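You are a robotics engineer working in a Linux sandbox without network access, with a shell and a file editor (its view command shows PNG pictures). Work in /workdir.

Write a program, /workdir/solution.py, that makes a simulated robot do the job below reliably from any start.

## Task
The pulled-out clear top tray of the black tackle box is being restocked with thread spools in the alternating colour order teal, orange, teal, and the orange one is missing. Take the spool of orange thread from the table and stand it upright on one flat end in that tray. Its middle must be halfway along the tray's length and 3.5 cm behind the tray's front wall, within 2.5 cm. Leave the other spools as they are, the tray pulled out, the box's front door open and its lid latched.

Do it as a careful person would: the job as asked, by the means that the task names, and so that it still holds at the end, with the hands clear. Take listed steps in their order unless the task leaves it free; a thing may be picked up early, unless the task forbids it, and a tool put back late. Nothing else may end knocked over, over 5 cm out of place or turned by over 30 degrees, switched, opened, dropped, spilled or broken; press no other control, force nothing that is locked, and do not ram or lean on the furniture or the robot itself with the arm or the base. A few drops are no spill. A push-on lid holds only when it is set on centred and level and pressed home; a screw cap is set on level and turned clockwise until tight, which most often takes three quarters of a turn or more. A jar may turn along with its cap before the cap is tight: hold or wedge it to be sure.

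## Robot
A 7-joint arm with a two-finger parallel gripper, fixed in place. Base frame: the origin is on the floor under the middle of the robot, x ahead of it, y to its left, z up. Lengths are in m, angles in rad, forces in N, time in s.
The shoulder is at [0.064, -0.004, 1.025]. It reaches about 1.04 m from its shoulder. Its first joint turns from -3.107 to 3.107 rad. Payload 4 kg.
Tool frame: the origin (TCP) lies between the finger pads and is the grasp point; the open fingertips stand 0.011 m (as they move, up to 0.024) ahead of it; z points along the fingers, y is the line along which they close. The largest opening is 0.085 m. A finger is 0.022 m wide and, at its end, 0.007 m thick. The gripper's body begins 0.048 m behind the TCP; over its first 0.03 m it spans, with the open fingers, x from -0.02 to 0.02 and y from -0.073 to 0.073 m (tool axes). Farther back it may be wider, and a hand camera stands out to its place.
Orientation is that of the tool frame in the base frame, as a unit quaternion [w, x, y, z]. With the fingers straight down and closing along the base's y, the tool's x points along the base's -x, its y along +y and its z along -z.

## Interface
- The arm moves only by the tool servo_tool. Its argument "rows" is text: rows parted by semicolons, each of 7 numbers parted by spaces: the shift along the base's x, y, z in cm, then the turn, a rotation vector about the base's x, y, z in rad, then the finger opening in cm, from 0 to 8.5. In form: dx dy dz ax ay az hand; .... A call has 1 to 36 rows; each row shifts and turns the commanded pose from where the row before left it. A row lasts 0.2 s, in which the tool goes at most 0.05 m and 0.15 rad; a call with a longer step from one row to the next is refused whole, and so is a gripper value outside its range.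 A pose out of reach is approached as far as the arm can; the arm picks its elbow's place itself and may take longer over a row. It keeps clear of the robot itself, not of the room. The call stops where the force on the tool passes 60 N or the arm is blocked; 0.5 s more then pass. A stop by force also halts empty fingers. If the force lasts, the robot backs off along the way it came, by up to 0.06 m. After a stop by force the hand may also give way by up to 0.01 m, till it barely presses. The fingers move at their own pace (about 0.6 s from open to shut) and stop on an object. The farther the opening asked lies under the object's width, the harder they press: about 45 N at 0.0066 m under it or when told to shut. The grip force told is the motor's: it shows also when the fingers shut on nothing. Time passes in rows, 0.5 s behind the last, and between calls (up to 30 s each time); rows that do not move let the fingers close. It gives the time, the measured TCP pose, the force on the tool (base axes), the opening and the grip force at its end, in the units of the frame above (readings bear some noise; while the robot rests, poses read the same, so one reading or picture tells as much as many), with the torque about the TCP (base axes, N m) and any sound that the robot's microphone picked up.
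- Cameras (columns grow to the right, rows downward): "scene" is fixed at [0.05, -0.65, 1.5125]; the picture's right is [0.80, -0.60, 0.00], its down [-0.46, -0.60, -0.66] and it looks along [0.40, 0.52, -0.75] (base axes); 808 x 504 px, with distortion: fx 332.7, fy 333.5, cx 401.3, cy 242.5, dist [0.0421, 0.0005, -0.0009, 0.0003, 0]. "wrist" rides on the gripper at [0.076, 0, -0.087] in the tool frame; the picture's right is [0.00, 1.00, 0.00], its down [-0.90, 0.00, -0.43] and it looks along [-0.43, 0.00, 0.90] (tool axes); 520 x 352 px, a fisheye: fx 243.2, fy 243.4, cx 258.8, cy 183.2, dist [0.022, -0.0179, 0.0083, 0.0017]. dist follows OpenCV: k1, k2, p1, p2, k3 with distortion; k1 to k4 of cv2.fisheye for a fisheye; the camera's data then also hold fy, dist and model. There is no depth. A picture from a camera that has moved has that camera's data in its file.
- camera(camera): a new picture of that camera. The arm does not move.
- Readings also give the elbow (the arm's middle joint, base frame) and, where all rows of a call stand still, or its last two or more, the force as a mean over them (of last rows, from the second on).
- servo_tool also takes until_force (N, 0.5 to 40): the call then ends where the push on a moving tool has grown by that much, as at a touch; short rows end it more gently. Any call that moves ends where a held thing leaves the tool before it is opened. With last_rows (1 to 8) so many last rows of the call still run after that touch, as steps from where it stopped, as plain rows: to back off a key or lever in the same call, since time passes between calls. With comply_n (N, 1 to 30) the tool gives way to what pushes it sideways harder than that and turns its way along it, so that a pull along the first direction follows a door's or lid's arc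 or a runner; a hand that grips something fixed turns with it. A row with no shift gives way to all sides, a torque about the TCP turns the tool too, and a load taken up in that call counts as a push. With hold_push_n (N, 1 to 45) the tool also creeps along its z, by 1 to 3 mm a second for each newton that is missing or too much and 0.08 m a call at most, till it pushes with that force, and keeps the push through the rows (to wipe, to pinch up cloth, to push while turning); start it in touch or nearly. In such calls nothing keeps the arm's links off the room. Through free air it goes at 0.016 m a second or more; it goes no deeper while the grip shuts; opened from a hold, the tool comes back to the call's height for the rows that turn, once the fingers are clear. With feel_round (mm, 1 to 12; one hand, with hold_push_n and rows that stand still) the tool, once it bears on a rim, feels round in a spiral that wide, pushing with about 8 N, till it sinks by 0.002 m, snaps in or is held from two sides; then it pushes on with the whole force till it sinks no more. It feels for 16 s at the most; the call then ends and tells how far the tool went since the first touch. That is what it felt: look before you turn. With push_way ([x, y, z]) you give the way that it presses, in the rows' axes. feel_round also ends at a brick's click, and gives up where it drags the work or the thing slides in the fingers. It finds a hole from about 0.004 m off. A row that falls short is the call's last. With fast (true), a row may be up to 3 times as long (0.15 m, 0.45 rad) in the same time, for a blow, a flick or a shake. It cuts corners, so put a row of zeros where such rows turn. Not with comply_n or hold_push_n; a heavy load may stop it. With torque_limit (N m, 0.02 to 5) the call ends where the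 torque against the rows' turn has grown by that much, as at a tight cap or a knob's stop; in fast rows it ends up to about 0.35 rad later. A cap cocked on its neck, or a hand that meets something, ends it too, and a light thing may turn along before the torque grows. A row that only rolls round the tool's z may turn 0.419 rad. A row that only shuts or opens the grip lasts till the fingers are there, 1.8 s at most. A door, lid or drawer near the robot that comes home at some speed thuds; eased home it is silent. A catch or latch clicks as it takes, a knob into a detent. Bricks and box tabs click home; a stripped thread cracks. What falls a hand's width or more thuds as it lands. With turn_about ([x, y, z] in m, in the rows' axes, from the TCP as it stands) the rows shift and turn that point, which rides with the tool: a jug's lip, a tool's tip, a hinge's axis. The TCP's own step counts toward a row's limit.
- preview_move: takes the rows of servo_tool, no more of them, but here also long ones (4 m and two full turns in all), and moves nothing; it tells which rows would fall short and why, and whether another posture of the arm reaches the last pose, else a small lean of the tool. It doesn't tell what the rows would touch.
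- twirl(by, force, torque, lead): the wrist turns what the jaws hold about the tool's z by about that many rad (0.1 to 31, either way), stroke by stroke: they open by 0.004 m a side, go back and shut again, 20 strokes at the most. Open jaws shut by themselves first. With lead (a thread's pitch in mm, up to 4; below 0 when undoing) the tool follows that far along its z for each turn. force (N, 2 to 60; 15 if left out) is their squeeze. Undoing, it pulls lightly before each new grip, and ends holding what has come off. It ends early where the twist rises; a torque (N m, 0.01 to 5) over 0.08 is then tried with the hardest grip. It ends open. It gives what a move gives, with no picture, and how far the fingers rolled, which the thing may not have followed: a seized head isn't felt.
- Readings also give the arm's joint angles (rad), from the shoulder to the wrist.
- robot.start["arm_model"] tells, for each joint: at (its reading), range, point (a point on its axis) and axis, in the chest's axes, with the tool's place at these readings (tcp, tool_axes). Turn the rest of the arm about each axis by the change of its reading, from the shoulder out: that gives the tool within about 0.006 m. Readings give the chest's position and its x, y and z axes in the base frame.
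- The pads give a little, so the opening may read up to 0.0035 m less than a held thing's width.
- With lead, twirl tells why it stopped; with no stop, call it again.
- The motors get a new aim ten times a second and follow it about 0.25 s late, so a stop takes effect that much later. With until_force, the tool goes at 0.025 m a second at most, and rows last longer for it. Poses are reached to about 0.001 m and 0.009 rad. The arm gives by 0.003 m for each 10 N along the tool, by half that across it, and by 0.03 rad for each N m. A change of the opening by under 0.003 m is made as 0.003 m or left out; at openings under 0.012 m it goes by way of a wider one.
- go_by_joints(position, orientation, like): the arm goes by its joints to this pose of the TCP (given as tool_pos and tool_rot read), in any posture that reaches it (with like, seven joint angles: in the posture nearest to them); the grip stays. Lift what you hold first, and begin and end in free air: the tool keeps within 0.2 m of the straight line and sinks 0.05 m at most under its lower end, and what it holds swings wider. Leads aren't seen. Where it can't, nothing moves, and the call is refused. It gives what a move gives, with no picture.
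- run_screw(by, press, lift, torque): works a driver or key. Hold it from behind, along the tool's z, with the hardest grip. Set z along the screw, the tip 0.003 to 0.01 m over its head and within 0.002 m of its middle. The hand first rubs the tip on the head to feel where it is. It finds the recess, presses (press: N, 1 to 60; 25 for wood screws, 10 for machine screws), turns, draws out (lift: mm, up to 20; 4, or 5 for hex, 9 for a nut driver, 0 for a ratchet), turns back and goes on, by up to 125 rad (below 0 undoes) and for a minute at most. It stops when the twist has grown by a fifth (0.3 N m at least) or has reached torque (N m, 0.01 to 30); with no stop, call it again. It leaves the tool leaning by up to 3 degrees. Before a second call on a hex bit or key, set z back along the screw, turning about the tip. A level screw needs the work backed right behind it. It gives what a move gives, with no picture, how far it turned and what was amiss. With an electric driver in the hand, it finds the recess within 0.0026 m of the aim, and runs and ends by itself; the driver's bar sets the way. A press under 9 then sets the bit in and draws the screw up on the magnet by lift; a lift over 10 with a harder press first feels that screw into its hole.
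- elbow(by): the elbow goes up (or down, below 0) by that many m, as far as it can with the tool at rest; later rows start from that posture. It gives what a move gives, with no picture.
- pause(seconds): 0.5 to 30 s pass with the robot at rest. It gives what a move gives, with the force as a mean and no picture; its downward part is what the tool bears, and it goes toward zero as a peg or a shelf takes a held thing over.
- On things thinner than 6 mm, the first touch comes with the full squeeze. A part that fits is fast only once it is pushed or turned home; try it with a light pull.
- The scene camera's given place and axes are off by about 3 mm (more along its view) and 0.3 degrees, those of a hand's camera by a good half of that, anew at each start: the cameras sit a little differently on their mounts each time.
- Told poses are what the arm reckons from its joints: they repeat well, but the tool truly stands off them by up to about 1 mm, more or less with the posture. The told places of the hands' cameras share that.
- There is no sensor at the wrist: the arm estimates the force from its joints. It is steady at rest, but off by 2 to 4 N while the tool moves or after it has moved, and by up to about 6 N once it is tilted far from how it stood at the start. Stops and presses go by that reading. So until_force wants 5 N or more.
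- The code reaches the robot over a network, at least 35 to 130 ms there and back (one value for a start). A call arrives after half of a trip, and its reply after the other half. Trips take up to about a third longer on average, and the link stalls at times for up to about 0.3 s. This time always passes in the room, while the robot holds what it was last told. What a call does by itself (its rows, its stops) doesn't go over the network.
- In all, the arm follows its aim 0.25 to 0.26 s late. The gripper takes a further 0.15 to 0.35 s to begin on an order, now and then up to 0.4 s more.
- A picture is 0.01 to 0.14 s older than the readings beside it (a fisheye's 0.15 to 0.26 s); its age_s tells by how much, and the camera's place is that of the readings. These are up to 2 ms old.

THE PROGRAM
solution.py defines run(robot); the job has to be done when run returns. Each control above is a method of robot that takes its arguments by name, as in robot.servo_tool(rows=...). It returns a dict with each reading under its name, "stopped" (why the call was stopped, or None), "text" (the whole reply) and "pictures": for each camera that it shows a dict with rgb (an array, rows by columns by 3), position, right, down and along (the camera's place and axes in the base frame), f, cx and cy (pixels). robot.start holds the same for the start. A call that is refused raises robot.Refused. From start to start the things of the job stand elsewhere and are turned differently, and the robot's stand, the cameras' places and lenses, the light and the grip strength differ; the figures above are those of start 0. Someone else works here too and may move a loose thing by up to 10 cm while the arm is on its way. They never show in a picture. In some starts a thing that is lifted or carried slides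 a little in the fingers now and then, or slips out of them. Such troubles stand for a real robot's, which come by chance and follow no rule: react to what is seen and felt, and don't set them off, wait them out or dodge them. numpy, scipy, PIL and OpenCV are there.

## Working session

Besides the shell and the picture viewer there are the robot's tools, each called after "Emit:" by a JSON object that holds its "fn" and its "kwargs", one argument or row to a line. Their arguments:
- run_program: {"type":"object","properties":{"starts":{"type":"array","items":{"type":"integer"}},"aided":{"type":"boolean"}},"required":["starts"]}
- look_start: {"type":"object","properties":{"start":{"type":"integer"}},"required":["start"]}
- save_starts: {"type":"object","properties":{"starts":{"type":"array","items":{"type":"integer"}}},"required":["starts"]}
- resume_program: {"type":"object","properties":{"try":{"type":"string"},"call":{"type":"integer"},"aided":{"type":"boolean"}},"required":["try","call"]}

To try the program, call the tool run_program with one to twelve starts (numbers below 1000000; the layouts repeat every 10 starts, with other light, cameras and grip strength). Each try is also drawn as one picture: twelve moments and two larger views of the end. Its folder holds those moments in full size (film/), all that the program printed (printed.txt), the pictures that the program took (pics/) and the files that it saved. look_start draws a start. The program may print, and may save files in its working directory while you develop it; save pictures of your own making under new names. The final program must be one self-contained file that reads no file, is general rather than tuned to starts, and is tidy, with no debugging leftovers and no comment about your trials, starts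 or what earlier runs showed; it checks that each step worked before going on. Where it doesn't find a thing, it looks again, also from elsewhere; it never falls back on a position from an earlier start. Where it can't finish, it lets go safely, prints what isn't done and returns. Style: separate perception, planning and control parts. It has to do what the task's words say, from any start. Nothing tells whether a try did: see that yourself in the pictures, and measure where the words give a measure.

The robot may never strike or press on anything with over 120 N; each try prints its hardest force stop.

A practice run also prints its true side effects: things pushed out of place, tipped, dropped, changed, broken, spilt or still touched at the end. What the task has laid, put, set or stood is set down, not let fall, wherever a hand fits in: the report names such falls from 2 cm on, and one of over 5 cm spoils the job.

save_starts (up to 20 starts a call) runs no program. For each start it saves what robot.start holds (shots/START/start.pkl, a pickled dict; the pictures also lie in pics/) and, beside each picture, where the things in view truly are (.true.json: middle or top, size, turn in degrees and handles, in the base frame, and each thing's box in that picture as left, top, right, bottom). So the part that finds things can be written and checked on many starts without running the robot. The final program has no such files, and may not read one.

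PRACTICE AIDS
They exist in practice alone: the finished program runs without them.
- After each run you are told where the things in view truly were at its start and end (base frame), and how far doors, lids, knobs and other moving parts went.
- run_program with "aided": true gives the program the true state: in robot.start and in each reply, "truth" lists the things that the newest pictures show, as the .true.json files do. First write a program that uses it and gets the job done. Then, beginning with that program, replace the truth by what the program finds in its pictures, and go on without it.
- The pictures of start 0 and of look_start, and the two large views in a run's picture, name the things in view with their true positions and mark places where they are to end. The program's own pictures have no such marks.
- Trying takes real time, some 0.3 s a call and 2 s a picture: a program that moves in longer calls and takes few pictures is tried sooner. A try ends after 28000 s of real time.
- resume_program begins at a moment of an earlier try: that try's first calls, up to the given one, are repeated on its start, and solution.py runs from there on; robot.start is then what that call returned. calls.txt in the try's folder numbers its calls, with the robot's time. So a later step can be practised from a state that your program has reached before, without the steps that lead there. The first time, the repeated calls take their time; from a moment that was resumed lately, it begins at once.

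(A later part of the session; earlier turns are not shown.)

View /workdir/runs/020_start26/film.png

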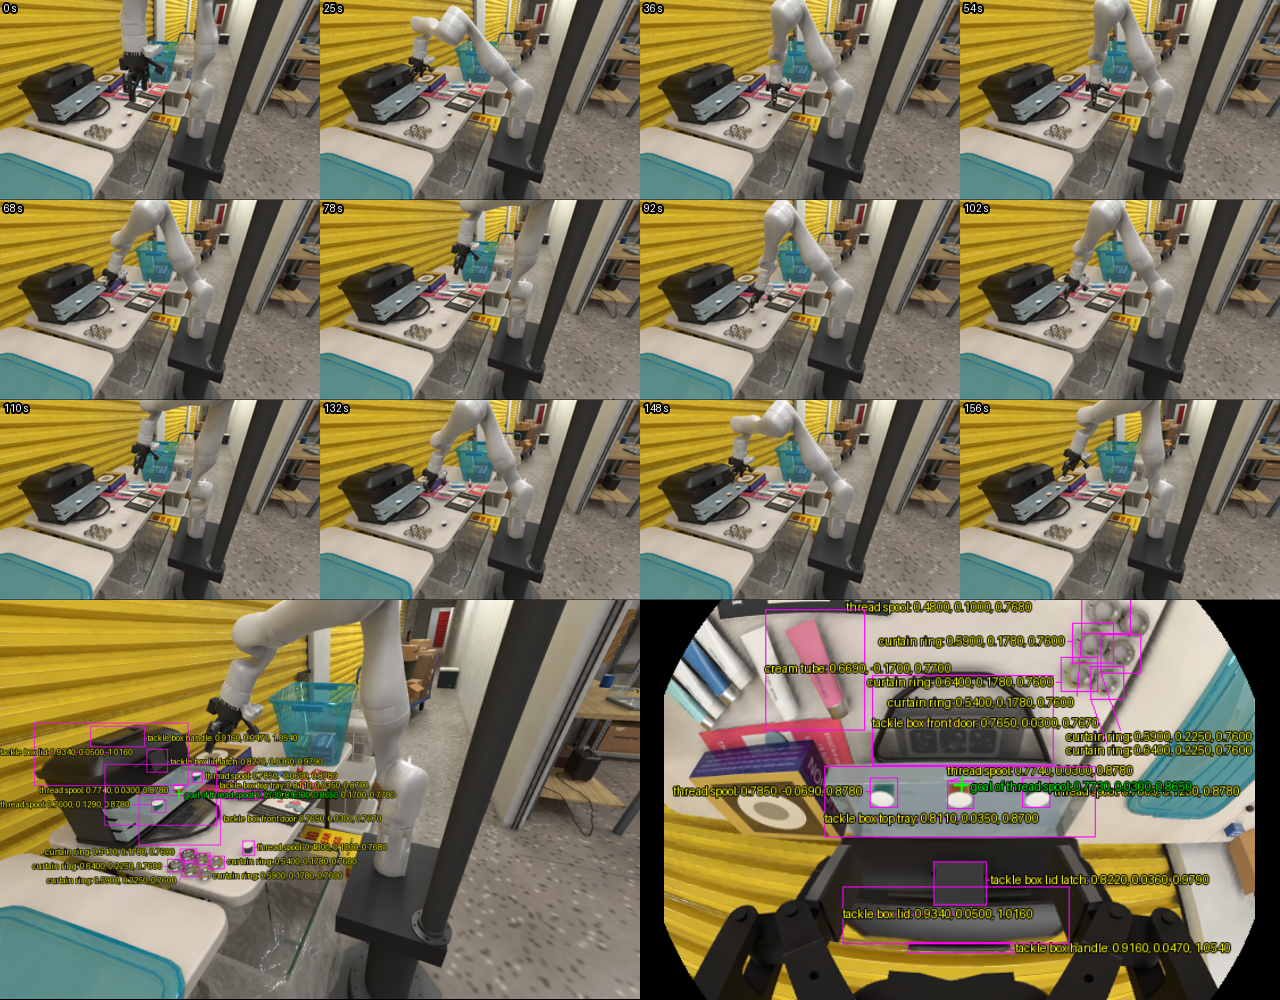

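Emit:
{"fn": "run_program", "kwargs": {
  "starts": [130,241,352,463,574,685,796,807,918,1029,2043,3156]
}}

```text
start 130: the program ran to its end; ended at 70 s after 55 calls; force stops 0; side effects: none; picture: runs/021_start130/film.png
truly, at the start (base frame, m): thread spool middle [0.5, 0.0, 0.768], turned -90.0 degrees; tackle box top tray compartment top [0.812, 0.035, 0.865], turned -83.0 degrees; curtain ring middle [0.54, 0.225, 0.76], turned -90.0 degrees; curtain ring middle [0.54, 0.178, 0.76], turned -90.0 degrees; curtain ring middle [0.59, 0.225, 0.76], turned -90.0 degrees; curtain ring middle [0.59, 0.178, 0.76], turned -90.0 degrees; thread spool middle [0.48, 0.1, 0.768], turned -90.0 degrees; curtain ring middle [0.64, 0.225, 0.76], turned -90.0 degrees; curtain ring middle [0.64, 0.178, 0.76], turned -90.0 degrees; thread spool middle [0.76, 0.129, 0.878], turned -90.0 degrees
truly, at the end (base frame, m): thread spool middle [0.773, 0.028, 0.878], turned -90.0 degrees; tackle box top tray compartment top [0.813, 0.035, 0.865], turned -83.0 degrees; tackle box lid latch middle [0.822, 0.036, 0.979], turned to 0.0 degrees (shut 0.0, open 90.0); thread spool middle [0.785, -0.069, 0.878], turned -90.0 degrees; thread spool middle [0.761, 0.129, 0.878], turned -90.0 degrees; tackle box top tray middle [0.812, 0.035, 0.87], slid to 0.119 (shut 0.0, open 0.12); tackle box handle middle [0.916, 0.047, 1.054], turned to -0.0 degrees (shut 0.0, open 90.0); thread spool middle [0.48, 0.1, 0.768], turned -90.0 degrees; tackle box front door middle [0.765, 0.03, 0.767], turned to 92.0 degrees (shut 0.0, open 92.0); tackle box lid middle [0.934, 0.05, 1.016], turned to -0.0 degrees (shut 0.0, open 100.0); curtain ring middle [0.59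, 0.178, 0.76], turned -90.0 degrees; cream tube middle [0.669, -0.17, 0.77], turned -165.0 degrees; curtain ring middle [0.64, 0.178, 0.76], turned -90.0 degrees; curtain ring middle [0.54, 0.178, 0.76], turned -90.0 degrees; curtain ring middle [0.59, 0.225, 0.76], turned -90.0 degrees; curtain ring middle [0.64, 0.225, 0.76], turned -90.0 degrees
truly, parts that move: tackle box lid latch turns from 0 (shut) to 90 (open) degrees: 0 at the start, 0 to 0 on the way, 0 at the end; tackle box top tray slides from 0 (shut) to 120 (open) mm: 120 at the start, 119 to 120 on the way, 119 at the end; tackle box handle turns from 0 (shut) to 90 (open) degrees: -0 at the start, -0 to -0 on the way, -0 at the end; tackle box front door turns from 0 (shut) to 92 (open) degrees: 92 at the start, 92 to 92 on the way, 92 at the end; tackle box lid turns from 0 (shut) to 100 (open) degrees: -0 at the start, -0 to -0 on the way, -0 at the end; tackle box middle tray slides from 0 (shut) to 120 (open) mm: 0 at the start, 0 to 0 on the way, 0 at the end; tackle box bottom tray slides from 0 (shut) to 120 (open) mm: 0 at the start, 0 to 0 on the way, 0 at the end
Done: the orange spool stands upright at its place in the tray.

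start 241: the program ran to its end; ended at 104 s after 80 calls; force stops 0; side effects: none; picture: runs/021_start241/film.png
truly, at the start (base frame, m): thread spool middle [0.55, -0.1, 0.768], turned -90.0 degrees; tackle box top tray compartment top [0.862, -0.065, 0.865], turned -83.0 degrees; catalog middle [0.535, -0.29, 0.757], turned -96.0 degrees; catalog middle [0.485, -0.52, 0.757], turned -98.0 degrees; nail polish bottle middle [0.585, -0.54, 0.787], turned -90.0 degrees; cream tube middle [0.661, -0.435, 0.77], turned -152.0 degrees; nail polish bottle middle [0.6, -0.585, 0.787], turned -90.0 degrees
truly, at the end (base frame, m): thread spool middle [0.821, -0.075, 0.878], turned -93.0 degrees; tackle box top tray compartment top [0.863, -0.065, 0.865], turned -83.0 degrees; tackle box lid latch middle [0.872, -0.064, 0.979], turned to 0.0 degrees (shut 0.0, open 90.0); thread spool middle [0.835, -0.169, 0.878], turned -90.0 degrees; thread spool middle [0.811, 0.029, 0.878], turned -90.0 degrees; tackle box top tray middle [0.862, -0.065, 0.87], slid to 0.1191 (shut 0.0, open 0.12); tackle box handle middle [0.966, -0.053, 1.054], turned to -0.0 degrees (shut 0.0, open 90.0); thread spool middle [0.53, 0.0, 0.768], turned -90.0 degrees; tackle box front door middle [0.815, -0.07, 0.767], turned to 92.0 degrees (shut 0.0, open 92.0); tackle box lid middle [0.984, -0.05, 1.016], turned to -0.0 degrees (shut 0.0, open 100.0); cream tube middle [0.719, -0.27, 0.77], turned -165.0 degrees; curtain ring middle [0.64, 0.078, 0.76], turned -90.0 degrees; curtain ring middle [0.69, 0.078, 0.76], turned -90.0 degrees; curtain ring middle [0.59, 0.078, 0.76], turned -90.0 degrees; curtain ring middle [0.64, 0.125, 0.76], turned -90.0 degrees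; curtain ring middle [0.69, 0.125, 0.76], turned -90.0 degrees
truly, parts that move: tackle box lid latch turns from 0 (shut) to 90 (open) degrees: 0 at the start, 0 to 0 on the way, 0 at the end; tackle box top tray slides from 0 (shut) to 120 (open) mm: 120 at the start, 119.1 to 120 on the way, 119.1 at the end; tackle box handle turns from 0 (shut) to 90 (open) degrees: -0 at the start, -0 to -0 on the way, -0 at the end; tackle box front door turns from 0 (shut) to 92 (open) degrees: 92 at the start, 92 to 92 on the way, 92 at the end; tackle box lid turns from 0 (shut) to 100 (open) degrees: -0 at the start, -0 to -0 on the way, -0 at the end; tackle box middle tray slides from 0 (shut) to 120 (open) mm: 0 at the start, 0 to 0 on the way, 0 at the end; tackle box bottom tray slides from 0 (shut) to 120 (open) mm: 0 at the start, 0 to 0 on the way, 0 at the end
Done: the orange spool stands upright at its place in the tray.

start 352: the program ran to its end; ended at 76 s after 55 calls; force stops 0; side effects: none; picture: runs/021_start352/film.png
truly, at the start (base frame, m): thread spool middle [0.55, -0.05, 0.768], turned -90.0 degrees; tackle box top tray compartment top [0.862, -0.015, 0.865], turned -83.0 degrees; curtain ring middle [0.59, 0.175, 0.76], turned -90.0 degrees; curtain ring middle [0.59, 0.128, 0.76], turned -90.0 degrees; thread spool middle [0.53, 0.05, 0.768], turned -90.0 degrees; curtain ring middle [0.64, 0.175, 0.76], turned -90.0 degrees
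truly, at the end (base frame, m): thread spool middle [0.819, -0.021, 0.878], turned -91.0 degrees; tackle box top tray compartment top [0.862, -0.015, 0.865], turned -83.0 degrees; tackle box lid latch middle [0.872, -0.014, 0.979], turned to 0.0 degrees (shut 0.0, open 90.0); thread spool middle [0.835, -0.119, 0.878], turned -90.0 degrees; thread spool middle [0.811, 0.079, 0.878], turned -90.0 degrees; tackle box top tray middle [0.862, -0.015, 0.87], slid to 0.1195 (shut 0.0, open 0.12); tackle box handle middle [0.966, -0.003, 1.054], turned to -0.0 degrees (shut 0.0, open 90.0); thread spool middle [0.53, 0.05, 0.768], turned -90.0 degrees; tackle box front door middle [0.815, -0.02, 0.767], turned to 92.0 degrees (shut 0.0, open 92.0); tackle box lid middle [0.984, 0.0, 1.016], turned to -0.0 degrees (shut 0.0, open 100.0); curtain ring middle [0.64, 0.128, 0.76], turned -90.0 degrees; cream tube middle [0.719, -0.22, 0.77], turned -165.0 degrees; curtain ring middle [0.69, 0.128, 0.76], turned -90.0 degrees; curtain ring middle [0.59, 0.128, 0.76], turned -90.0 degrees; curtain ring middle [0.64, 0.175, 0.76], turned -90.0 degrees; curtain ring middle [0.69, 0.175, 0.76], turned -90.0 degrees
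truly, parts that move: tackle box lid latch turns from 0 (shut) to 90 (open) degrees: 0 at the start, 0 to 0 on the way, 0 at the end; tackle box top tray slides from 0 (shut) to 120 (open) mm: 120 at the start, 119.5 to 120 on the way, 119.5 at the end; tackle box handle turns from 0 (shut) to 90 (open) degrees: -0 at the start, -0 to -0 on the way, -0 at the end; tackle box front door turns from 0 (shut) to 92 (open) degrees: 92 at the start, 92 to 92 on the way, 92 at the end; tackle box lid turns from 0 (shut) to 100 (open) degrees: -0 at the start, -0 to -0 on the way, -0 at the end; tackle box middle tray slides from 0 (shut) to 120 (open) mm: 0 at the start, 0 to 0 on the way, 0 at the end; tackle box bottom tray slides from 0 (shut) to 120 (open) mm: 0 at the start, 0 to 0 on the way, 0 at the end
Done: the orange spool stands upright at its place in the tray.

start 463: the program ran to its end; ended at 70 s after 55 calls; force stops 0; side effects: none; picture: runs/021_start463/film.png
truly, at the start (base frame, m): thread spool middle [0.5, 0.0, 0.768], turned -90.0 degrees; tackle box top tray compartment top [0.812, 0.035, 0.865], turned -83.0 degrees; thread spool middle [0.48, 0.1, 0.768], turned -90.0 degrees; curtain ring middle [0.54, 0.178, 0.76], turned -90.0 degrees; curtain ring middle [0.54, 0.225, 0.76], turned -90.0 degrees; curtain ring middle [0.59, 0.178, 0.76], turned -90.0 degrees; curtain ring middle [0.59, 0.225, 0.76], turned -90.0 degrees; curtain ring middle [0.64, 0.178, 0.76], turned -90.0 degrees; thread spool middle [0.76, 0.129, 0.878], turned -90.0 degrees; curtain ring middle [0.64, 0.225, 0.76], turned -90.0 degrees
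truly, at the end (base frame, m): thread spool middle [0.773, 0.029, 0.878], turned -90.0 degrees; tackle box top tray compartment top [0.813, 0.035, 0.865], turned -83.0 degrees; tackle box lid latch middle [0.822, 0.036, 0.979], turned to 0.0 degrees (shut 0.0, open 90.0); thread spool middle [0.785, -0.069, 0.878], turned -90.0 degrees; thread spool middle [0.761, 0.129, 0.878], turned -90.0 degrees; tackle box top tray middle [0.812, 0.035, 0.87], slid to 0.1192 (shut 0.0, open 0.12); tackle box handle middle [0.916, 0.047, 1.054], turned to -0.0 degrees (shut 0.0, open 90.0); thread spool middle [0.48, 0.1, 0.768], turned -90.0 degrees; tackle box front door middle [0.765, 0.031, 0.767], turned to 92.0 degrees (shut 0.0, open 92.0); tackle box lid middle [0.934, 0.05, 1.016], turned to -0.0 degrees (shut 0.0, open 100.0); curtain ring middle [0.59, 0.178, 0.76], turned -90.0 degrees; curtain ring middle [0.64, 0.178, 0.76], turned -90.0 degrees; cream tube middle [0.67, -0.17, 0.77], turned -165.0 degrees; curtain ring middle [0.54, 0.178, 0.76], turned -90.0 degrees; curtain ring middle [0.59, 0.225, 0.76], turned -90.0 degrees; curtain ring middle [0.64, 0.225, 0.76], turned -90.0 degrees
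truly, parts that move: tackle box lid latch turns from 0 (shut) to 90 (open) degrees: 0 at the start, 0 to 0 on the way, 0 at the end; tackle box top tray slides from 0 (shut) to 120 (open) mm: 120 at the start, 119.2 to 120 on the way, 119.2 at the end; tackle box handle turns from 0 (shut) to 90 (open) degrees: -0 at the start, -0 to -0 on the way, -0 at the end; tackle box front door turns from 0 (shut) to 92 (open) degrees: 92 at the start, 92 to 92 on the way, 92 at the end; tackle box lid turns from 0 (shut) to 100 (open) degrees: -0 at the start, -0 to -0 on the way, -0 at the end; tackle box middle tray slides from 0 (shut) to 120 (open) mm: 0 at the start, 0 to 0 on the way, 0 at the end; tackle box bottom tray slides from 0 (shut) to 120 (open) mm: 0 at the start, 0 to 0 on the way, 0 at the end
Done: the orange spool stands upright at its place in the tray.

start 574: the program ran to its end; ended at 71 s after 63 calls; force stops 0; side effects: none; picture: runs/021_start574/film.png
truly, at the start (base frame, m): thread spool middle [0.55, -0.1, 0.768], turned -90.0 degrees; tackle box top tray compartment top [0.862, -0.065, 0.865], turned -83.0 degrees; catalog middle [0.535, -0.29, 0.757], turned -96.0 degrees; thread spool middle [0.53, 0.0, 0.768], turned -90.0 degrees; cream tube middle [0.719, -0.27, 0.77], turned -165.0 degrees; thread spool middle [0.834, -0.169, 0.878], turned -90.0 degrees; cream tube middle [0.719, -0.35, 0.77], turned -170.0 degrees; cream tube middle [0.661, -0.435, 0.77], turned -152.0 degrees; tackle box lid latch middle [0.872, -0.064, 0.979], turned to 0.0 degrees (shut 0.0, open 90.0); curtain ring middle [0.59, 0.078, 0.76], turned -90.0 degrees; thread spool middle [0.81, 0.029, 0.878], turned -90.0 degrees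; curtain ring middle [0.64, 0.078, 0.76], turned -90.0 degrees; tackle box top tray middle [0.861, -0.065, 0.87], slid to 0.12 (shut 0.0, open 0.12); tackle box front door middle [0.815, -0.07, 0.767], turned to 92.0 degrees (shut 0.0, open 92.0); curtain ring middle [0.69, 0.078, 0.76], turned -90.0 degrees; curtain ring middle [0.59, 0.125, 0.76], turned -90.0 degrees
truly, at the end (base frame, m): thread spool middle [0.821, -0.071, 0.878], turned -91.0 degrees; tackle box top tray compartment top [0.863, -0.065, 0.865], turned -83.0 degrees; tackle box lid latch middle [0.872, -0.064, 0.979], turned to 0.0 degrees (shut 0.0, open 90.0); thread spool middle [0.835, -0.169, 0.878], turned -90.0 degrees; thread spool middle [0.811, 0.029, 0.878], turned -90.0 degrees; tackle box top tray middle [0.862, -0.065, 0.87], slid to 0.1194 (shut 0.0, open 0.12); tackle box handle middle [0.966, -0.053, 1.054], turned to -0.0 degrees (shut 0.0, open 90.0); thread spool middle [0.53, 0.0, 0.768], turned -90.0 degrees; tackle box front door middle [0.815, -0.07, 0.767], turned to 92.0 degrees (shut 0.0, open 92.0); tackle box lid middle [0.984, -0.05, 1.016], turned to -0.0 degrees (shut 0.0, open 100.0); curtain ring middle [0.64, 0.078, 0.76], turned -90.0 degrees; curtain ring middle [0.69, 0.078, 0.76], turned -90.0 degrees; cream tube middle [0.719, -0.27, 0.77], turned -165.0 degrees; curtain ring middle [0.59, 0.078, 0.76], turned -90.0 degrees; curtain ring middle [0.64, 0.125, 0.76], turned -90.0 degrees; curtain ring middle [0.69, 0.125, 0.76], turned -90.0 degrees
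truly, parts that move: tackle box lid latch turns from 0 (shut) to 90 (open) degrees: 0 at the start, 0 to 0 on the way, 0 at the end; tackle box top tray slides from 0 (shut) to 120 (open) mm: 120 at the start, 119.4 to 120 on the way, 119.4 at the end; tackle box front door turns from 0 (shut) to 92 (open) degrees: 92 at the start, 92 to 92 on the way, 92 at the end; tackle box handle turns from 0 (shut) to 90 (open) degrees: -0 at the start, -0 to -0 on the way, -0 at the end; tackle box lid turns from 0 (shut) to 100 (open) degrees: -0 at the start, -0 to -0 on the way, -0 at the end; tackle box middle tray slides from 0 (shut) to 120 (open) mm: 0 at the start, 0 to 0 on the way, 0 at the end; tackle box bottom tray slides from 0 (shut) to 120 (open) mm: 0 at the start, 0 to 0 on the way, 0 at the end
Done: the orange spool stands upright at its place in the tray.

start 685: the program ran to its end; ended at 73 s after 55 calls; force stops 0; side effects: none; picture: runs/021_start685/film.png
truly, at the start (base frame, m): thread spool middle [0.55, -0.05, 0.768], turned -90.0 degrees; tackle box top tray compartment top [0.862, -0.015, 0.865], turned -83.0 degrees; thread spool middle [0.53, 0.05, 0.768], turned -90.0 degrees; curtain ring middle [0.59, 0.128, 0.76], turned -90.0 degrees; curtain ring middle [0.59, 0.175, 0.76], turned -90.0 degrees; curtain ring middle [0.64, 0.128, 0.76], turned -90.0 degrees; curtain ring middle [0.64, 0.175, 0.76], turned -90.0 degrees; curtain ring middle [0.69, 0.128, 0.76], turned -90.0 degrees; curtain ring middle [0.69, 0.175, 0.76], turned -90.0 degrees; thread spool middle [0.81, 0.079, 0.878], turned -90.0 degrees; tackle box lid latch middle [0.872, -0.014, 0.979], turned to 0.0 degrees (shut 0.0, open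 90.0); catalog middle [0.535, -0.24, 0.757], turned -96.0 degrees
truly, at the end (base frame, m): thread spool middle [0.821, -0.021, 0.878], turned -90.0 degrees; tackle box top tray compartment top [0.862, -0.015, 0.865], turned -83.0 degrees; tackle box lid latch middle [0.872, -0.014, 0.979], turned to 0.0 degrees (shut 0.0, open 90.0); thread spool middle [0.811, 0.079, 0.878], turned -90.0 degrees; thread spool middle [0.835, -0.119, 0.878], turned -90.0 degrees; tackle box top tray middle [0.862, -0.015, 0.87], slid to 0.1195 (shut 0.0, open 0.12); tackle box handle middle [0.966, -0.003, 1.054], turned to -0.0 degrees (shut 0.0, open 90.0); thread spool middle [0.53, 0.05, 0.768], turned -90.0 degrees; tackle box front door middle [0.815, -0.02, 0.767], turned to 92.0 degrees (shut 0.0, open 92.0); tackle box lid middle [0.984, 0.0, 1.016], turned to -0.0 degrees (shut 0.0, open 100.0); curtain ring middle [0.64, 0.128, 0.76], turned -90.0 degrees; curtain ring middle [0.69, 0.128, 0.76], turned -90.0 degrees; cream tube middle [0.719, -0.22, 0.77], turned -165.0 degrees; curtain ring middle [0.59, 0.128, 0.76], turned -90.0 degrees; curtain ring middle [0.64, 0.175, 0.76], turned -90.0 degrees; curtain ring middle [0.69, 0.175, 0.76], turned -90.0 degrees
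truly, parts that move: tackle box lid latch turns from 0 (shut) to 90 (open) degrees: 0 at the start, 0 to 0 on the way, 0 at the end; tackle box top tray slides from 0 (shut) to 120 (open) mm: 120 at the start, 119.5 to 120 on the way, 119.5 at the end; tackle box handle turns from 0 (shut) to 90 (open) degrees: -0 at the start, -0 to -0 on the way, -0 at the end; tackle box front door turns from 0 (shut) to 92 (open) degrees: 92 at the start, 92 to 92 on the way, 92 at the end; tackle box lid turns from 0 (shut) to 100 (open) degrees: -0 at the start, -0 to -0 on the way, -0 at the end; tackle box middle tray slides from 0 (shut) to 120 (open) mm: 0 at the start, 0 to 0 on the way, 0 at the end; tackle box bottom tray slides from 0 (shut) to 120 (open) mm: 0 at the start, 0 to 0 on the way, 0 at the end
Done: the orange spool stands upright at its place in the tray.

start 796: the program ran to its end; ended at 85 s after 66 calls; force stops 0; side effects: none; picture: runs/021_start796/film.png
truly, at the start (base frame, m): thread spool middle [0.5, 0.0, 0.768], turned -90.0 degrees; tackle box top tray compartment top [0.812, 0.035, 0.865], turned -83.0 degrees; thread spool middle [0.48, 0.1, 0.768], turned -90.0 degrees; tackle box lid latch middle [0.822, 0.036, 0.979], turned to 0.0 degrees (shut 0.0, open 90.0); curtain ring middle [0.54, 0.178, 0.76], turned -90.0 degrees; thread spool middle [0.76, 0.129, 0.878], turned -90.0 degrees; catalog middle [0.485, -0.19, 0.757], turned -96.0 degrees; thread spool middle [0.784, -0.069, 0.878], turned -90.0 degrees; curtain ring middle [0.59, 0.178, 0.76], turned -90.0 degrees; curtain ring middle [0.54, 0.225, 0.76], turned -90.0 degrees; tackle box top tray middle [0.811, 0.035, 0.87], slid to 0.12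 (shut 0.0, open 0.12); curtain ring middle [0.64, 0.178, 0.76], turned -90.0 degrees; curtain ring middle [0.59, 0.225, 0.76], turned -90.0 degrees; cream tube middle [0.669, -0.17, 0.77], turned -165.0 degrees; curtain ring middle [0.64, 0.225, 0.76], turned -90.0 degrees
truly, at the end (base frame, m): thread spool middle [0.773, 0.029, 0.878], turned -91.0 degrees; tackle box top tray compartment top [0.812, 0.035, 0.865], turned -83.0 degrees; tackle box lid latch middle [0.822, 0.036, 0.979], turned to 0.0 degrees (shut 0.0, open 90.0); thread spool middle [0.785, -0.069, 0.878], turned -90.0 degrees; thread spool middle [0.76, 0.129, 0.878], turned -90.0 degrees; tackle box top tray middle [0.812, 0.035, 0.87], slid to 0.1196 (shut 0.0, open 0.12); tackle box handle middle [0.916, 0.047, 1.054], turned to -0.0 degrees (shut 0.0, open 90.0); thread spool middle [0.48, 0.1, 0.768], turned -90.0 degrees; tackle box front door middle [0.765, 0.03, 0.767], turned to 92.0 degrees (shut 0.0, open 92.0); tackle box lid middle [0.934, 0.05, 1.016], turned to -0.0 degrees (shut 0.0, open 100.0); cream tube middle [0.669, -0.17, 0.77], turned -165.0 degrees; curtain ring middle [0.59, 0.178, 0.76], turned -90.0 degrees; curtain ring middle [0.64, 0.178, 0.76], turned -90.0 degrees; curtain ring middle [0.54, 0.178, 0.76], turned -90.0 degrees; curtain ring middle [0.59, 0.225, 0.76], turned -90.0 degrees; curtain ring middle [0.64, 0.225, 0.76], turned -90.0 degrees
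truly, parts that move: tackle box lid latch turns from 0 (shut) to 90 (open) degrees: 0 at the start, 0 to 0 on the way, 0 at the end; tackle box top tray slides from 0 (shut) to 120 (open) mm: 120 at the start, 119.6 to 120 on the way, 119.6 at the end; tackle box handle turns from 0 (shut) to 90 (open) degrees: -0 at the start, -0 to -0 on the way, -0 at the end; tackle box front door turns from 0 (shut) to 92 (open) degrees: 92 at the start, 92 to 92 on the way, 92 at the end; tackle box lid turns from 0 (shut) to 100 (open) degrees: -0 at the start, -0 to -0 on the way, -0 at the end; tackle box middle tray slides from 0 (shut) to 120 (open) mm: 0 at the start, 0 to 0 on the way, 0 at the end; tackle box bottom tray slides from 0 (shut) to 120 (open) mm: 0 at the start, 0 to 0 on the way, 0 at the end
Done: the orange spool stands upright at its place in the tray.

start 807: the program ran to its end; ended at 80 s after 63 calls; force stops 0; side effects: none; picture: runs/021_start807/film.png
truly, at the start (base frame, m): thread spool middle [0.55, -0.1, 0.768], turned -90.0 degrees; tackle box top tray compartment top [0.862, -0.065, 0.865], turned -83.0 degrees; catalog middle [0.535, -0.29, 0.757], turned -96.0 degrees; catalog middle [0.485, -0.52, 0.757], turned -98.0 degrees
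truly, at the end (base frame, m): thread spool middle [0.823, -0.07, 0.878], turned -90.0 degrees; tackle box top tray compartment top [0.862, -0.065, 0.865], turned -83.0 degrees; tackle box lid latch middle [0.872, -0.064, 0.979], turned to 0.0 degrees (shut 0.0, open 90.0); thread spool middle [0.835, -0.169, 0.878], turned -90.0 degrees; thread spool middle [0.81, 0.029, 0.878], turned -90.0 degrees; tackle box top tray middle [0.861, -0.065, 0.87], slid to 0.1197 (shut 0.0, open 0.12); tackle box handle middle [0.966, -0.053, 1.054], turned to -0.0 degrees (shut 0.0, open 90.0); thread spool middle [0.53, 0.0, 0.768], turned -90.0 degrees; tackle box front door middle [0.815, -0.07, 0.767], turned to 92.0 degrees (shut 0.0, open 92.0); tackle box lid middle [0.984, -0.05, 1.016], turned to -0.0 degrees (shut 0.0, open 100.0); curtain ring middle [0.64, 0.078, 0.76], turned -90.0 degrees; curtain ring middle [0.69, 0.078, 0.76], turned -90.0 degrees; cream tube middle [0.719, -0.27, 0.77], turned -165.0 degrees; curtain ring middle [0.59, 0.078, 0.76], turned -90.0 degrees; curtain ring middle [0.64, 0.125, 0.76], turned -90.0 degrees; curtain ring middle [0.69, 0.125, 0.76], turned -90.0 degrees
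truly, parts that move: tackle box lid latch turns from 0 (shut) to 90 (open) degrees: 0 at the start, 0 to 0 on the way, 0 at the end; tackle box top tray slides from 0 (shut) to 120 (open) mm: 120 at the start, 119.7 to 120 on the way, 119.7 at the end; tackle box handle turns from 0 (shut) to 90 (open) degrees: -0 at the start, -0 to -0 on the way, -0 at the end; tackle box front door turns from 0 (shut) to 92 (open) degrees: 92 at the start, 92 to 92 on the way, 92 at the end; tackle box lid turns from 0 (shut) to 100 (open) degrees: -0 at the start, -0 to -0 on the way, -0 at the end; tackle box middle tray slides from 0 (shut) to 120 (open) mm: 0 at the start, 0 to 0 on the way, 0 at the end; tackle box bottom tray slides from 0 (shut) to 120 (open) mm: 0 at the start, 0 to 0 on the way, 0 at the end
Done: the orange spool stands upright at its place in the tray.

start 918: the program ran to its end; ended at 81 s after 61 calls; force stops 0; side effects: none; picture: runs/021_start918/film.png
truly, at the start (base frame, m): thread spool middle [0.55, -0.05, 0.768], turned -90.0 degrees; tackle box top tray compartment top [0.862, -0.015, 0.865], turned -83.0 degrees; catalog middle [0.535, -0.24, 0.757], turned -96.0 degrees; catalog middle [0.485, -0.47, 0.757], turned -98.0 degrees; nail polish bottle middle [0.585, -0.49, 0.787], turned -90.0 degrees; cream tube middle [0.661, -0.385, 0.77], turned -152.0 degrees; nail polish bottle middle [0.6, -0.535, 0.787], turned -90.0 degrees; cream tube middle [0.689, -0.426, 0.77], turned -152.0 degrees; cream tube middle [0.719, -0.3, 0.77], turned -170.0 degrees; cream tube middle [0.719, -0.22, 0.77], turned -165.0 degrees; cream tube middle [0.714, -0.472, 0.77], turned -150.0 degrees
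truly, at the end (base frame, m): thread spool middle [0.823, -0.02, 0.878], turned -154.0 degrees; tackle box top tray compartment top [0.862, -0.015, 0.865], turned -83.0 degrees; tackle box lid latch middle [0.872, -0.014, 0.979], turned to 0.0 degrees (shut 0.0, open 90.0); thread spool middle [0.81, 0.079, 0.878], turned -90.0 degrees; thread spool middle [0.835, -0.119, 0.878], turned -90.0 degrees; tackle box top tray middle [0.861, -0.015, 0.87], slid to 0.1198 (shut 0.0, open 0.12); tackle box handle middle [0.966, -0.003, 1.054], turned to -0.0 degrees (shut 0.0, open 90.0); thread spool middle [0.53, 0.05, 0.768], turned -90.0 degrees; tackle box front door middle [0.815, -0.02, 0.767], turned to 92.0 degrees (shut 0.0, open 92.0); tackle box lid middle [0.984, 0.0, 1.016], turned to -0.0 degrees (shut 0.0, open 100.0); curtain ring middle [0.64, 0.128, 0.76], turned -90.0 degrees; curtain ring middle [0.69, 0.128, 0.76], turned -90.0 degrees; cream tube middle [0.719, -0.22, 0.77], turned -165.0 degrees; curtain ring middle [0.59, 0.128, 0.76], turned -90.0 degrees; curtain ring middle [0.64, 0.175, 0.76], turned -90.0 degrees; curtain ring middle [0.69, 0.175, 0.76], turned -90.0 degrees
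truly, parts that move: tackle box lid latch turns from 0 (shut) to 90 (open) degrees: 0 at the start, 0 to 0 on the way, 0 at the end; tackle box top tray slides from 0 (shut) to 120 (open) mm: 120 at the start, 119.8 to 120 on the way, 119.8 at the end; tackle box handle turns from 0 (shut) to 90 (open) degrees: -0 at the start, -0 to -0 on the way, -0 at the end; tackle box front door turns from 0 (shut) to 92 (open) degrees: 92 at the start, 92 to 92 on the way, 92 at the end; tackle box lid turns from 0 (shut) to 100 (open) degrees: -0 at the start, -0 to -0 on the way, -0 at the end; tackle box middle tray slides from 0 (shut) to 120 (open) mm: 0 at the start, 0 to 0 on the way, 0 at the end; tackle box bottom tray slides from 0 (shut) to 120 (open) mm: 0 at the start, 0 to 0 on the way, 0 at the end
Done: the orange spool stands upright at its place in the tray.

start 1029: the program ran to its end; ended at 69 s after 55 calls; force stops 0; side effects: none; picture: runs/021_start1029/film.png
truly, at the start (base frame, m): thread spool middle [0.5, 0.0, 0.768], turned -90.0 degrees; tackle box top tray compartment top [0.812, 0.035, 0.865], turned -83.0 degrees; curtain ring middle [0.54, 0.225, 0.76], turned -90.0 degrees; thread spool middle [0.48, 0.1, 0.768], turned -90.0 degrees; curtain ring middle [0.54, 0.178, 0.76], turned -90.0 degrees; curtain ring middle [0.59, 0.225, 0.76], turned -90.0 degrees; curtain ring middle [0.59, 0.178, 0.76], turned -90.0 degrees; curtain ring middle [0.64, 0.225, 0.76], turned -90.0 degrees; curtain ring middle [0.64, 0.178, 0.76], turned -90.0 degrees
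truly, at the end (base frame, m): thread spool middle [0.775, 0.027, 0.878], turned -90.0 degrees; tackle box top tray compartment top [0.813, 0.035, 0.865], turned -83.0 degrees; tackle box lid latch middle [0.822, 0.036, 0.979], turned to 0.0 degrees (shut 0.0, open 90.0); thread spool middle [0.785, -0.069, 0.878], turned -90.0 degrees; thread spool middle [0.761, 0.129, 0.878], turned -90.0 degrees; tackle box top tray middle [0.812, 0.035, 0.87], slid to 0.1194 (shut 0.0, open 0.12); tackle box handle middle [0.916, 0.047, 1.054], turned to -0.0 degrees (shut 0.0, open 90.0); thread spool middle [0.48, 0.1, 0.768], turned -90.0 degrees; tackle box front door middle [0.765, 0.031, 0.767], turned to 92.0 degrees (shut 0.0, open 92.0); tackle box lid middle [0.934, 0.05, 1.016], turned to -0.0 degrees (shut 0.0, open 100.0); curtain ring middle [0.59, 0.178, 0.76], turned -90.0 degrees; cream tube middle [0.67, -0.17, 0.77], turned -165.0 degrees; curtain ring middle [0.64, 0.178, 0.76], turned -90.0 degrees; curtain ring middle [0.54, 0.178, 0.76], turned -90.0 degrees; curtain ring middle [0.59, 0.225, 0.76], turned -90.0 degrees; curtain ring middle [0.64, 0.225, 0.76], turned -90.0 degrees
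truly, parts that move: tackle box lid latch turns from 0 (shut) to 90 (open) degrees: 0 at the start, 0 to 0 on the way, 0 at the end; tackle box top tray slides from 0 (shut) to 120 (open) mm: 120 at the start, 119.4 to 120 on the way, 119.4 at the end; tackle box handle turns from 0 (shut) to 90 (open) degrees: -0 at the start, -0 to -0 on the way, -0 at the end; tackle box front door turns from 0 (shut) to 92 (open) degrees: 92 at the start, 92 to 92 on the way, 92 at the end; tackle box lid turns from 0 (shut) to 100 (open) degrees: -0 at the start, -0 to -0 on the way, -0 at the end; tackle box middle tray slides from 0 (shut) to 120 (open) mm: 0 at the start, 0 to 0 on the way, 0 at the end; tackle box bottom tray slides from 0 (shut) to 120 (open) mm: 0 at the start, 0 to 0 on the way, 0 at the end
Done: the orange spool stands upright at its place in the tray.

start 2043: the program ran to its end; ended at 70 s after 55 calls; force stops 0; side effects: none; picture: runs/021_start2043/film.png
truly, at the start (base frame, m): thread spool middle [0.5, 0.0, 0.768], turned -90.0 degrees; tackle box top tray compartment top [0.812, 0.035, 0.865], turned -83.0 degrees; catalog middle [0.485, -0.19, 0.757], turned -96.0 degrees; thread spool middle [0.48, 0.1, 0.768], turned -90.0 degrees; thread spool middle [0.784, -0.069, 0.878], turned -90.0 degrees; tackle box lid latch middle [0.822, 0.036, 0.979], turned to 0.0 degrees (shut 0.0, open 90.0); cream tube middle [0.669, -0.17, 0.77], turned -165.0 degrees; thread spool middle [0.76, 0.129, 0.878], turned -90.0 degrees; cream tube middle [0.669, -0.25, 0.77], turned -170.0 degrees; tackle box top tray middle [0.811, 0.035, 0.87], slid to 0.12 (shut 0.0, open 0.12); curtain ring middle [0.54, 0.178, 0.76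], turned -90.0 degrees; cream tube middle [0.611, -0.335, 0.77], turned -152.0 degrees; curtain ring middle [0.59, 0.178, 0.76], turned -90.0 degrees
truly, at the end (base frame, m): thread spool middle [0.776, 0.028, 0.878], turned -91.0 degrees; tackle box top tray compartment top [0.812, 0.035, 0.865], turned -83.0 degrees; tackle box lid latch middle [0.822, 0.036, 0.979], turned to 0.0 degrees (shut 0.0, open 90.0); thread spool middle [0.785, -0.069, 0.878], turned -90.0 degrees; thread spool middle [0.76, 0.129, 0.878], turned -90.0 degrees; tackle box top tray middle [0.812, 0.035, 0.87], slid to 0.1197 (shut 0.0, open 0.12); tackle box handle middle [0.916, 0.047, 1.054], turned to -0.0 degrees (shut 0.0, open 90.0); thread spool middle [0.48, 0.1, 0.768], turned -90.0 degrees; tackle box front door middle [0.765, 0.03, 0.767], turned to 92.0 degrees (shut 0.0, open 92.0); tackle box lid middle [0.934, 0.05, 1.016], turned to -0.0 degrees (shut 0.0, open 100.0); curtain ring middle [0.59, 0.178, 0.76], turned -90.0 degrees; cream tube middle [0.669, -0.17, 0.77], turned -165.0 degrees; curtain ring middle [0.64, 0.178, 0.76], turned -90.0 degrees; curtain ring middle [0.54, 0.178, 0.76], turned -90.0 degrees; curtain ring middle [0.59, 0.225, 0.76], turned -90.0 degrees; curtain ring middle [0.64, 0.225, 0.76], turned -90.0 degrees
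truly, parts that move: tackle box lid latch turns from 0 (shut) to 90 (open) degrees: 0 at the start, 0 to 0 on the way, 0 at the end; tackle box top tray slides from 0 (shut) to 120 (open) mm: 120 at the start, 119.7 to 120 on the way, 119.7 at the end; tackle box handle turns from 0 (shut) to 90 (open) degrees: -0 at the start, -0 to -0 on the way, -0 at the end; tackle box front door turns from 0 (shut) to 92 (open) degrees: 92 at the start, 92 to 92 on the way, 92 at the end; tackle box lid turns from 0 (shut) to 100 (open) degrees: -0 at the start, -0 to -0 on the way, -0 at the end; tackle box middle tray slides from 0 (shut) to 120 (open) mm: 0 at the start, 0 to 0 on the way, 0 at the end; tackle box bottom tray slides from 0 (shut) to 120 (open) mm: 0 at the start, 0 to 0 on the way, 0 at the end
Done: the orange spool stands upright at its place in the tray.

start 3156: the program ran to its end; ended at 75 s after 55 calls; force stops 0; side effects: none; picture: runs/021_start3156/film.png
truly, at the start (base frame, m): thread spool middle [0.5, 0.0, 0.768], turned -90.0 degrees; tackle box top tray compartment top [0.812, 0.035, 0.865], turned -83.0 degrees; catalog middle [0.435, -0.42, 0.757], turned -98.0 degrees; nail polish bottle middle [0.535, -0.44, 0.787], turned -90.0 degrees; catalog middle [0.485, -0.19, 0.757], turned -96.0 degrees; nail polish bottle middle [0.55, -0.485, 0.787], turned -90.0 degrees; cream tube middle [0.612, -0.335, 0.77], turned -152.0 degrees; cream tube middle [0.64, -0.376, 0.77], turned -152.0 degrees; cream tube middle [0.665, -0.422, 0.77], turned -150.0 degrees; cream tube middle [0.67, -0.25, 0.77], turned -170.0 degrees
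truly, at the end (base frame, m): thread spool middle [0.771, 0.028, 0.878], turned -90.0 degrees; tackle box top tray compartment top [0.813, 0.035, 0.865], turned -83.0 degrees; tackle box lid latch middle [0.822, 0.036, 0.979], turned to 0.0 degrees (shut 0.0, open 90.0); thread spool middle [0.785, -0.069, 0.878], turned -90.0 degrees; thread spool middle [0.761, 0.129, 0.878], turned -90.0 degrees; tackle box top tray middle [0.812, 0.035, 0.87], slid to 0.1192 (shut 0.0, open 0.12); tackle box handle middle [0.916, 0.047, 1.054], turned to -0.0 degrees (shut 0.0, open 90.0); thread spool middle [0.48, 0.1, 0.768], turned -90.0 degrees; tackle box front door middle [0.765, 0.031, 0.767], turned to 92.0 degrees (shut 0.0, open 92.0); tackle box lid middle [0.934, 0.05, 1.016], turned to -0.0 degrees (shut 0.0, open 100.0); curtain ring middle [0.59, 0.178, 0.76], turned -90.0 degrees; curtain ring middle [0.64, 0.178, 0.76], turned -90.0 degrees; cream tube middle [0.67, -0.17, 0.77], turned -165.0 degrees; curtain ring middle [0.54, 0.178, 0.76], turned -90.0 degrees; curtain ring middle [0.59, 0.225, 0.76], turned -90.0 degrees; curtain ring middle [0.64, 0.225, 0.76], turned -90.0 degrees
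truly, parts that move: tackle box lid latch turns from 0 (shut) to 90 (open) degrees: 0 at the start, 0 to 0 on the way, 0 at the end; tackle box top tray slides from 0 (shut) to 120 (open) mm: 120 at the start, 119.2 to 120 on the way, 119.2 at the end; tackle box handle turns from 0 (shut) to 90 (open) degrees: -0 at the start, -0 to -0 on the way, -0 at the end; tackle box front door turns from 0 (shut) to 92 (open) degrees: 92 at the start, 92 to 92 on the way, 92 at the end; tackle box lid turns from 0 (shut) to 100 (open) degrees: -0 at the start, -0 to -0 on the way, -0 at the end; tackle box middle tray slides from 0 (shut) to 120 (open) mm: 0 at the start, 0 to 0 on the way, 0 at the end; tackle box bottom tray slides from 0 (shut) to 120 (open) mm: 0 at the start, 0 to 0 on the way, 0 at the end
Done: the orange spool stands upright at its place in the tray.
```

```bash
cd /workdir && md5sum solution.py && cmp core.py solution.py && grep -n "^import\|^from" solution.py && grep -c "open(\|truth\|pickle" solution.py; cat runs/020_*/printed.txt runs/021_*/printed.txt | sort | uniq -c
```

```text
783c92c580964c3722184e5ec9917d8e  solution.py
8:from contextlib import suppress
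9:from dataclasses import dataclass, replace
10:from functools import cached_property
11:from itertools import islice, product
13:import cv2
14:import numpy as np
15:from scipy.optimize import differential_evolution, least_squares
16:from scipy.spatial.transform import Rotation
0
     22 Done: the orange spool stands upright at its place in the tray.
      2 Looking again: the spool slipped out of the fingers.
```

View /workdir/runs/021_start241/film.png

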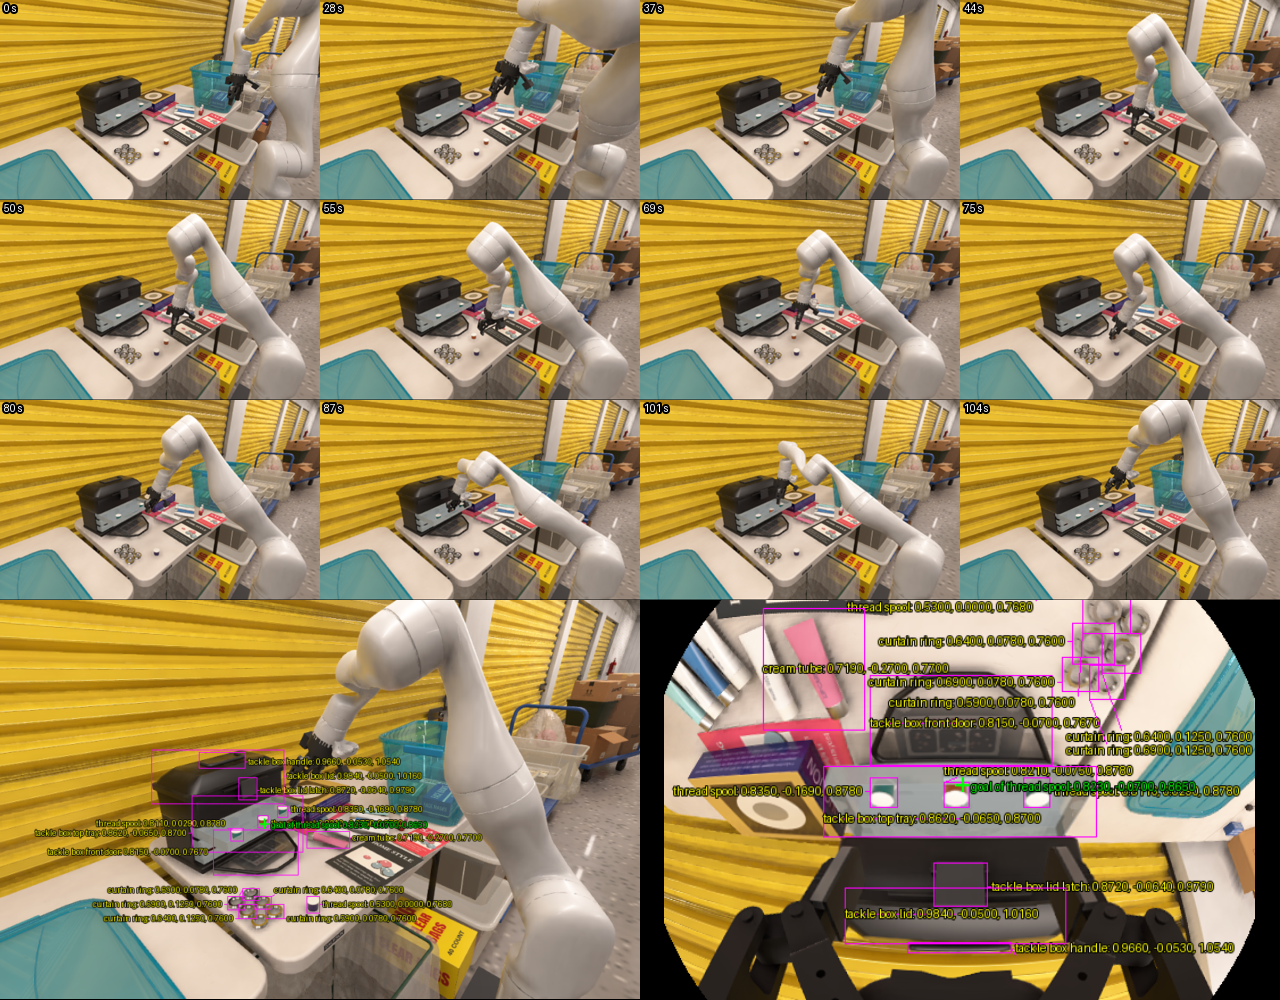

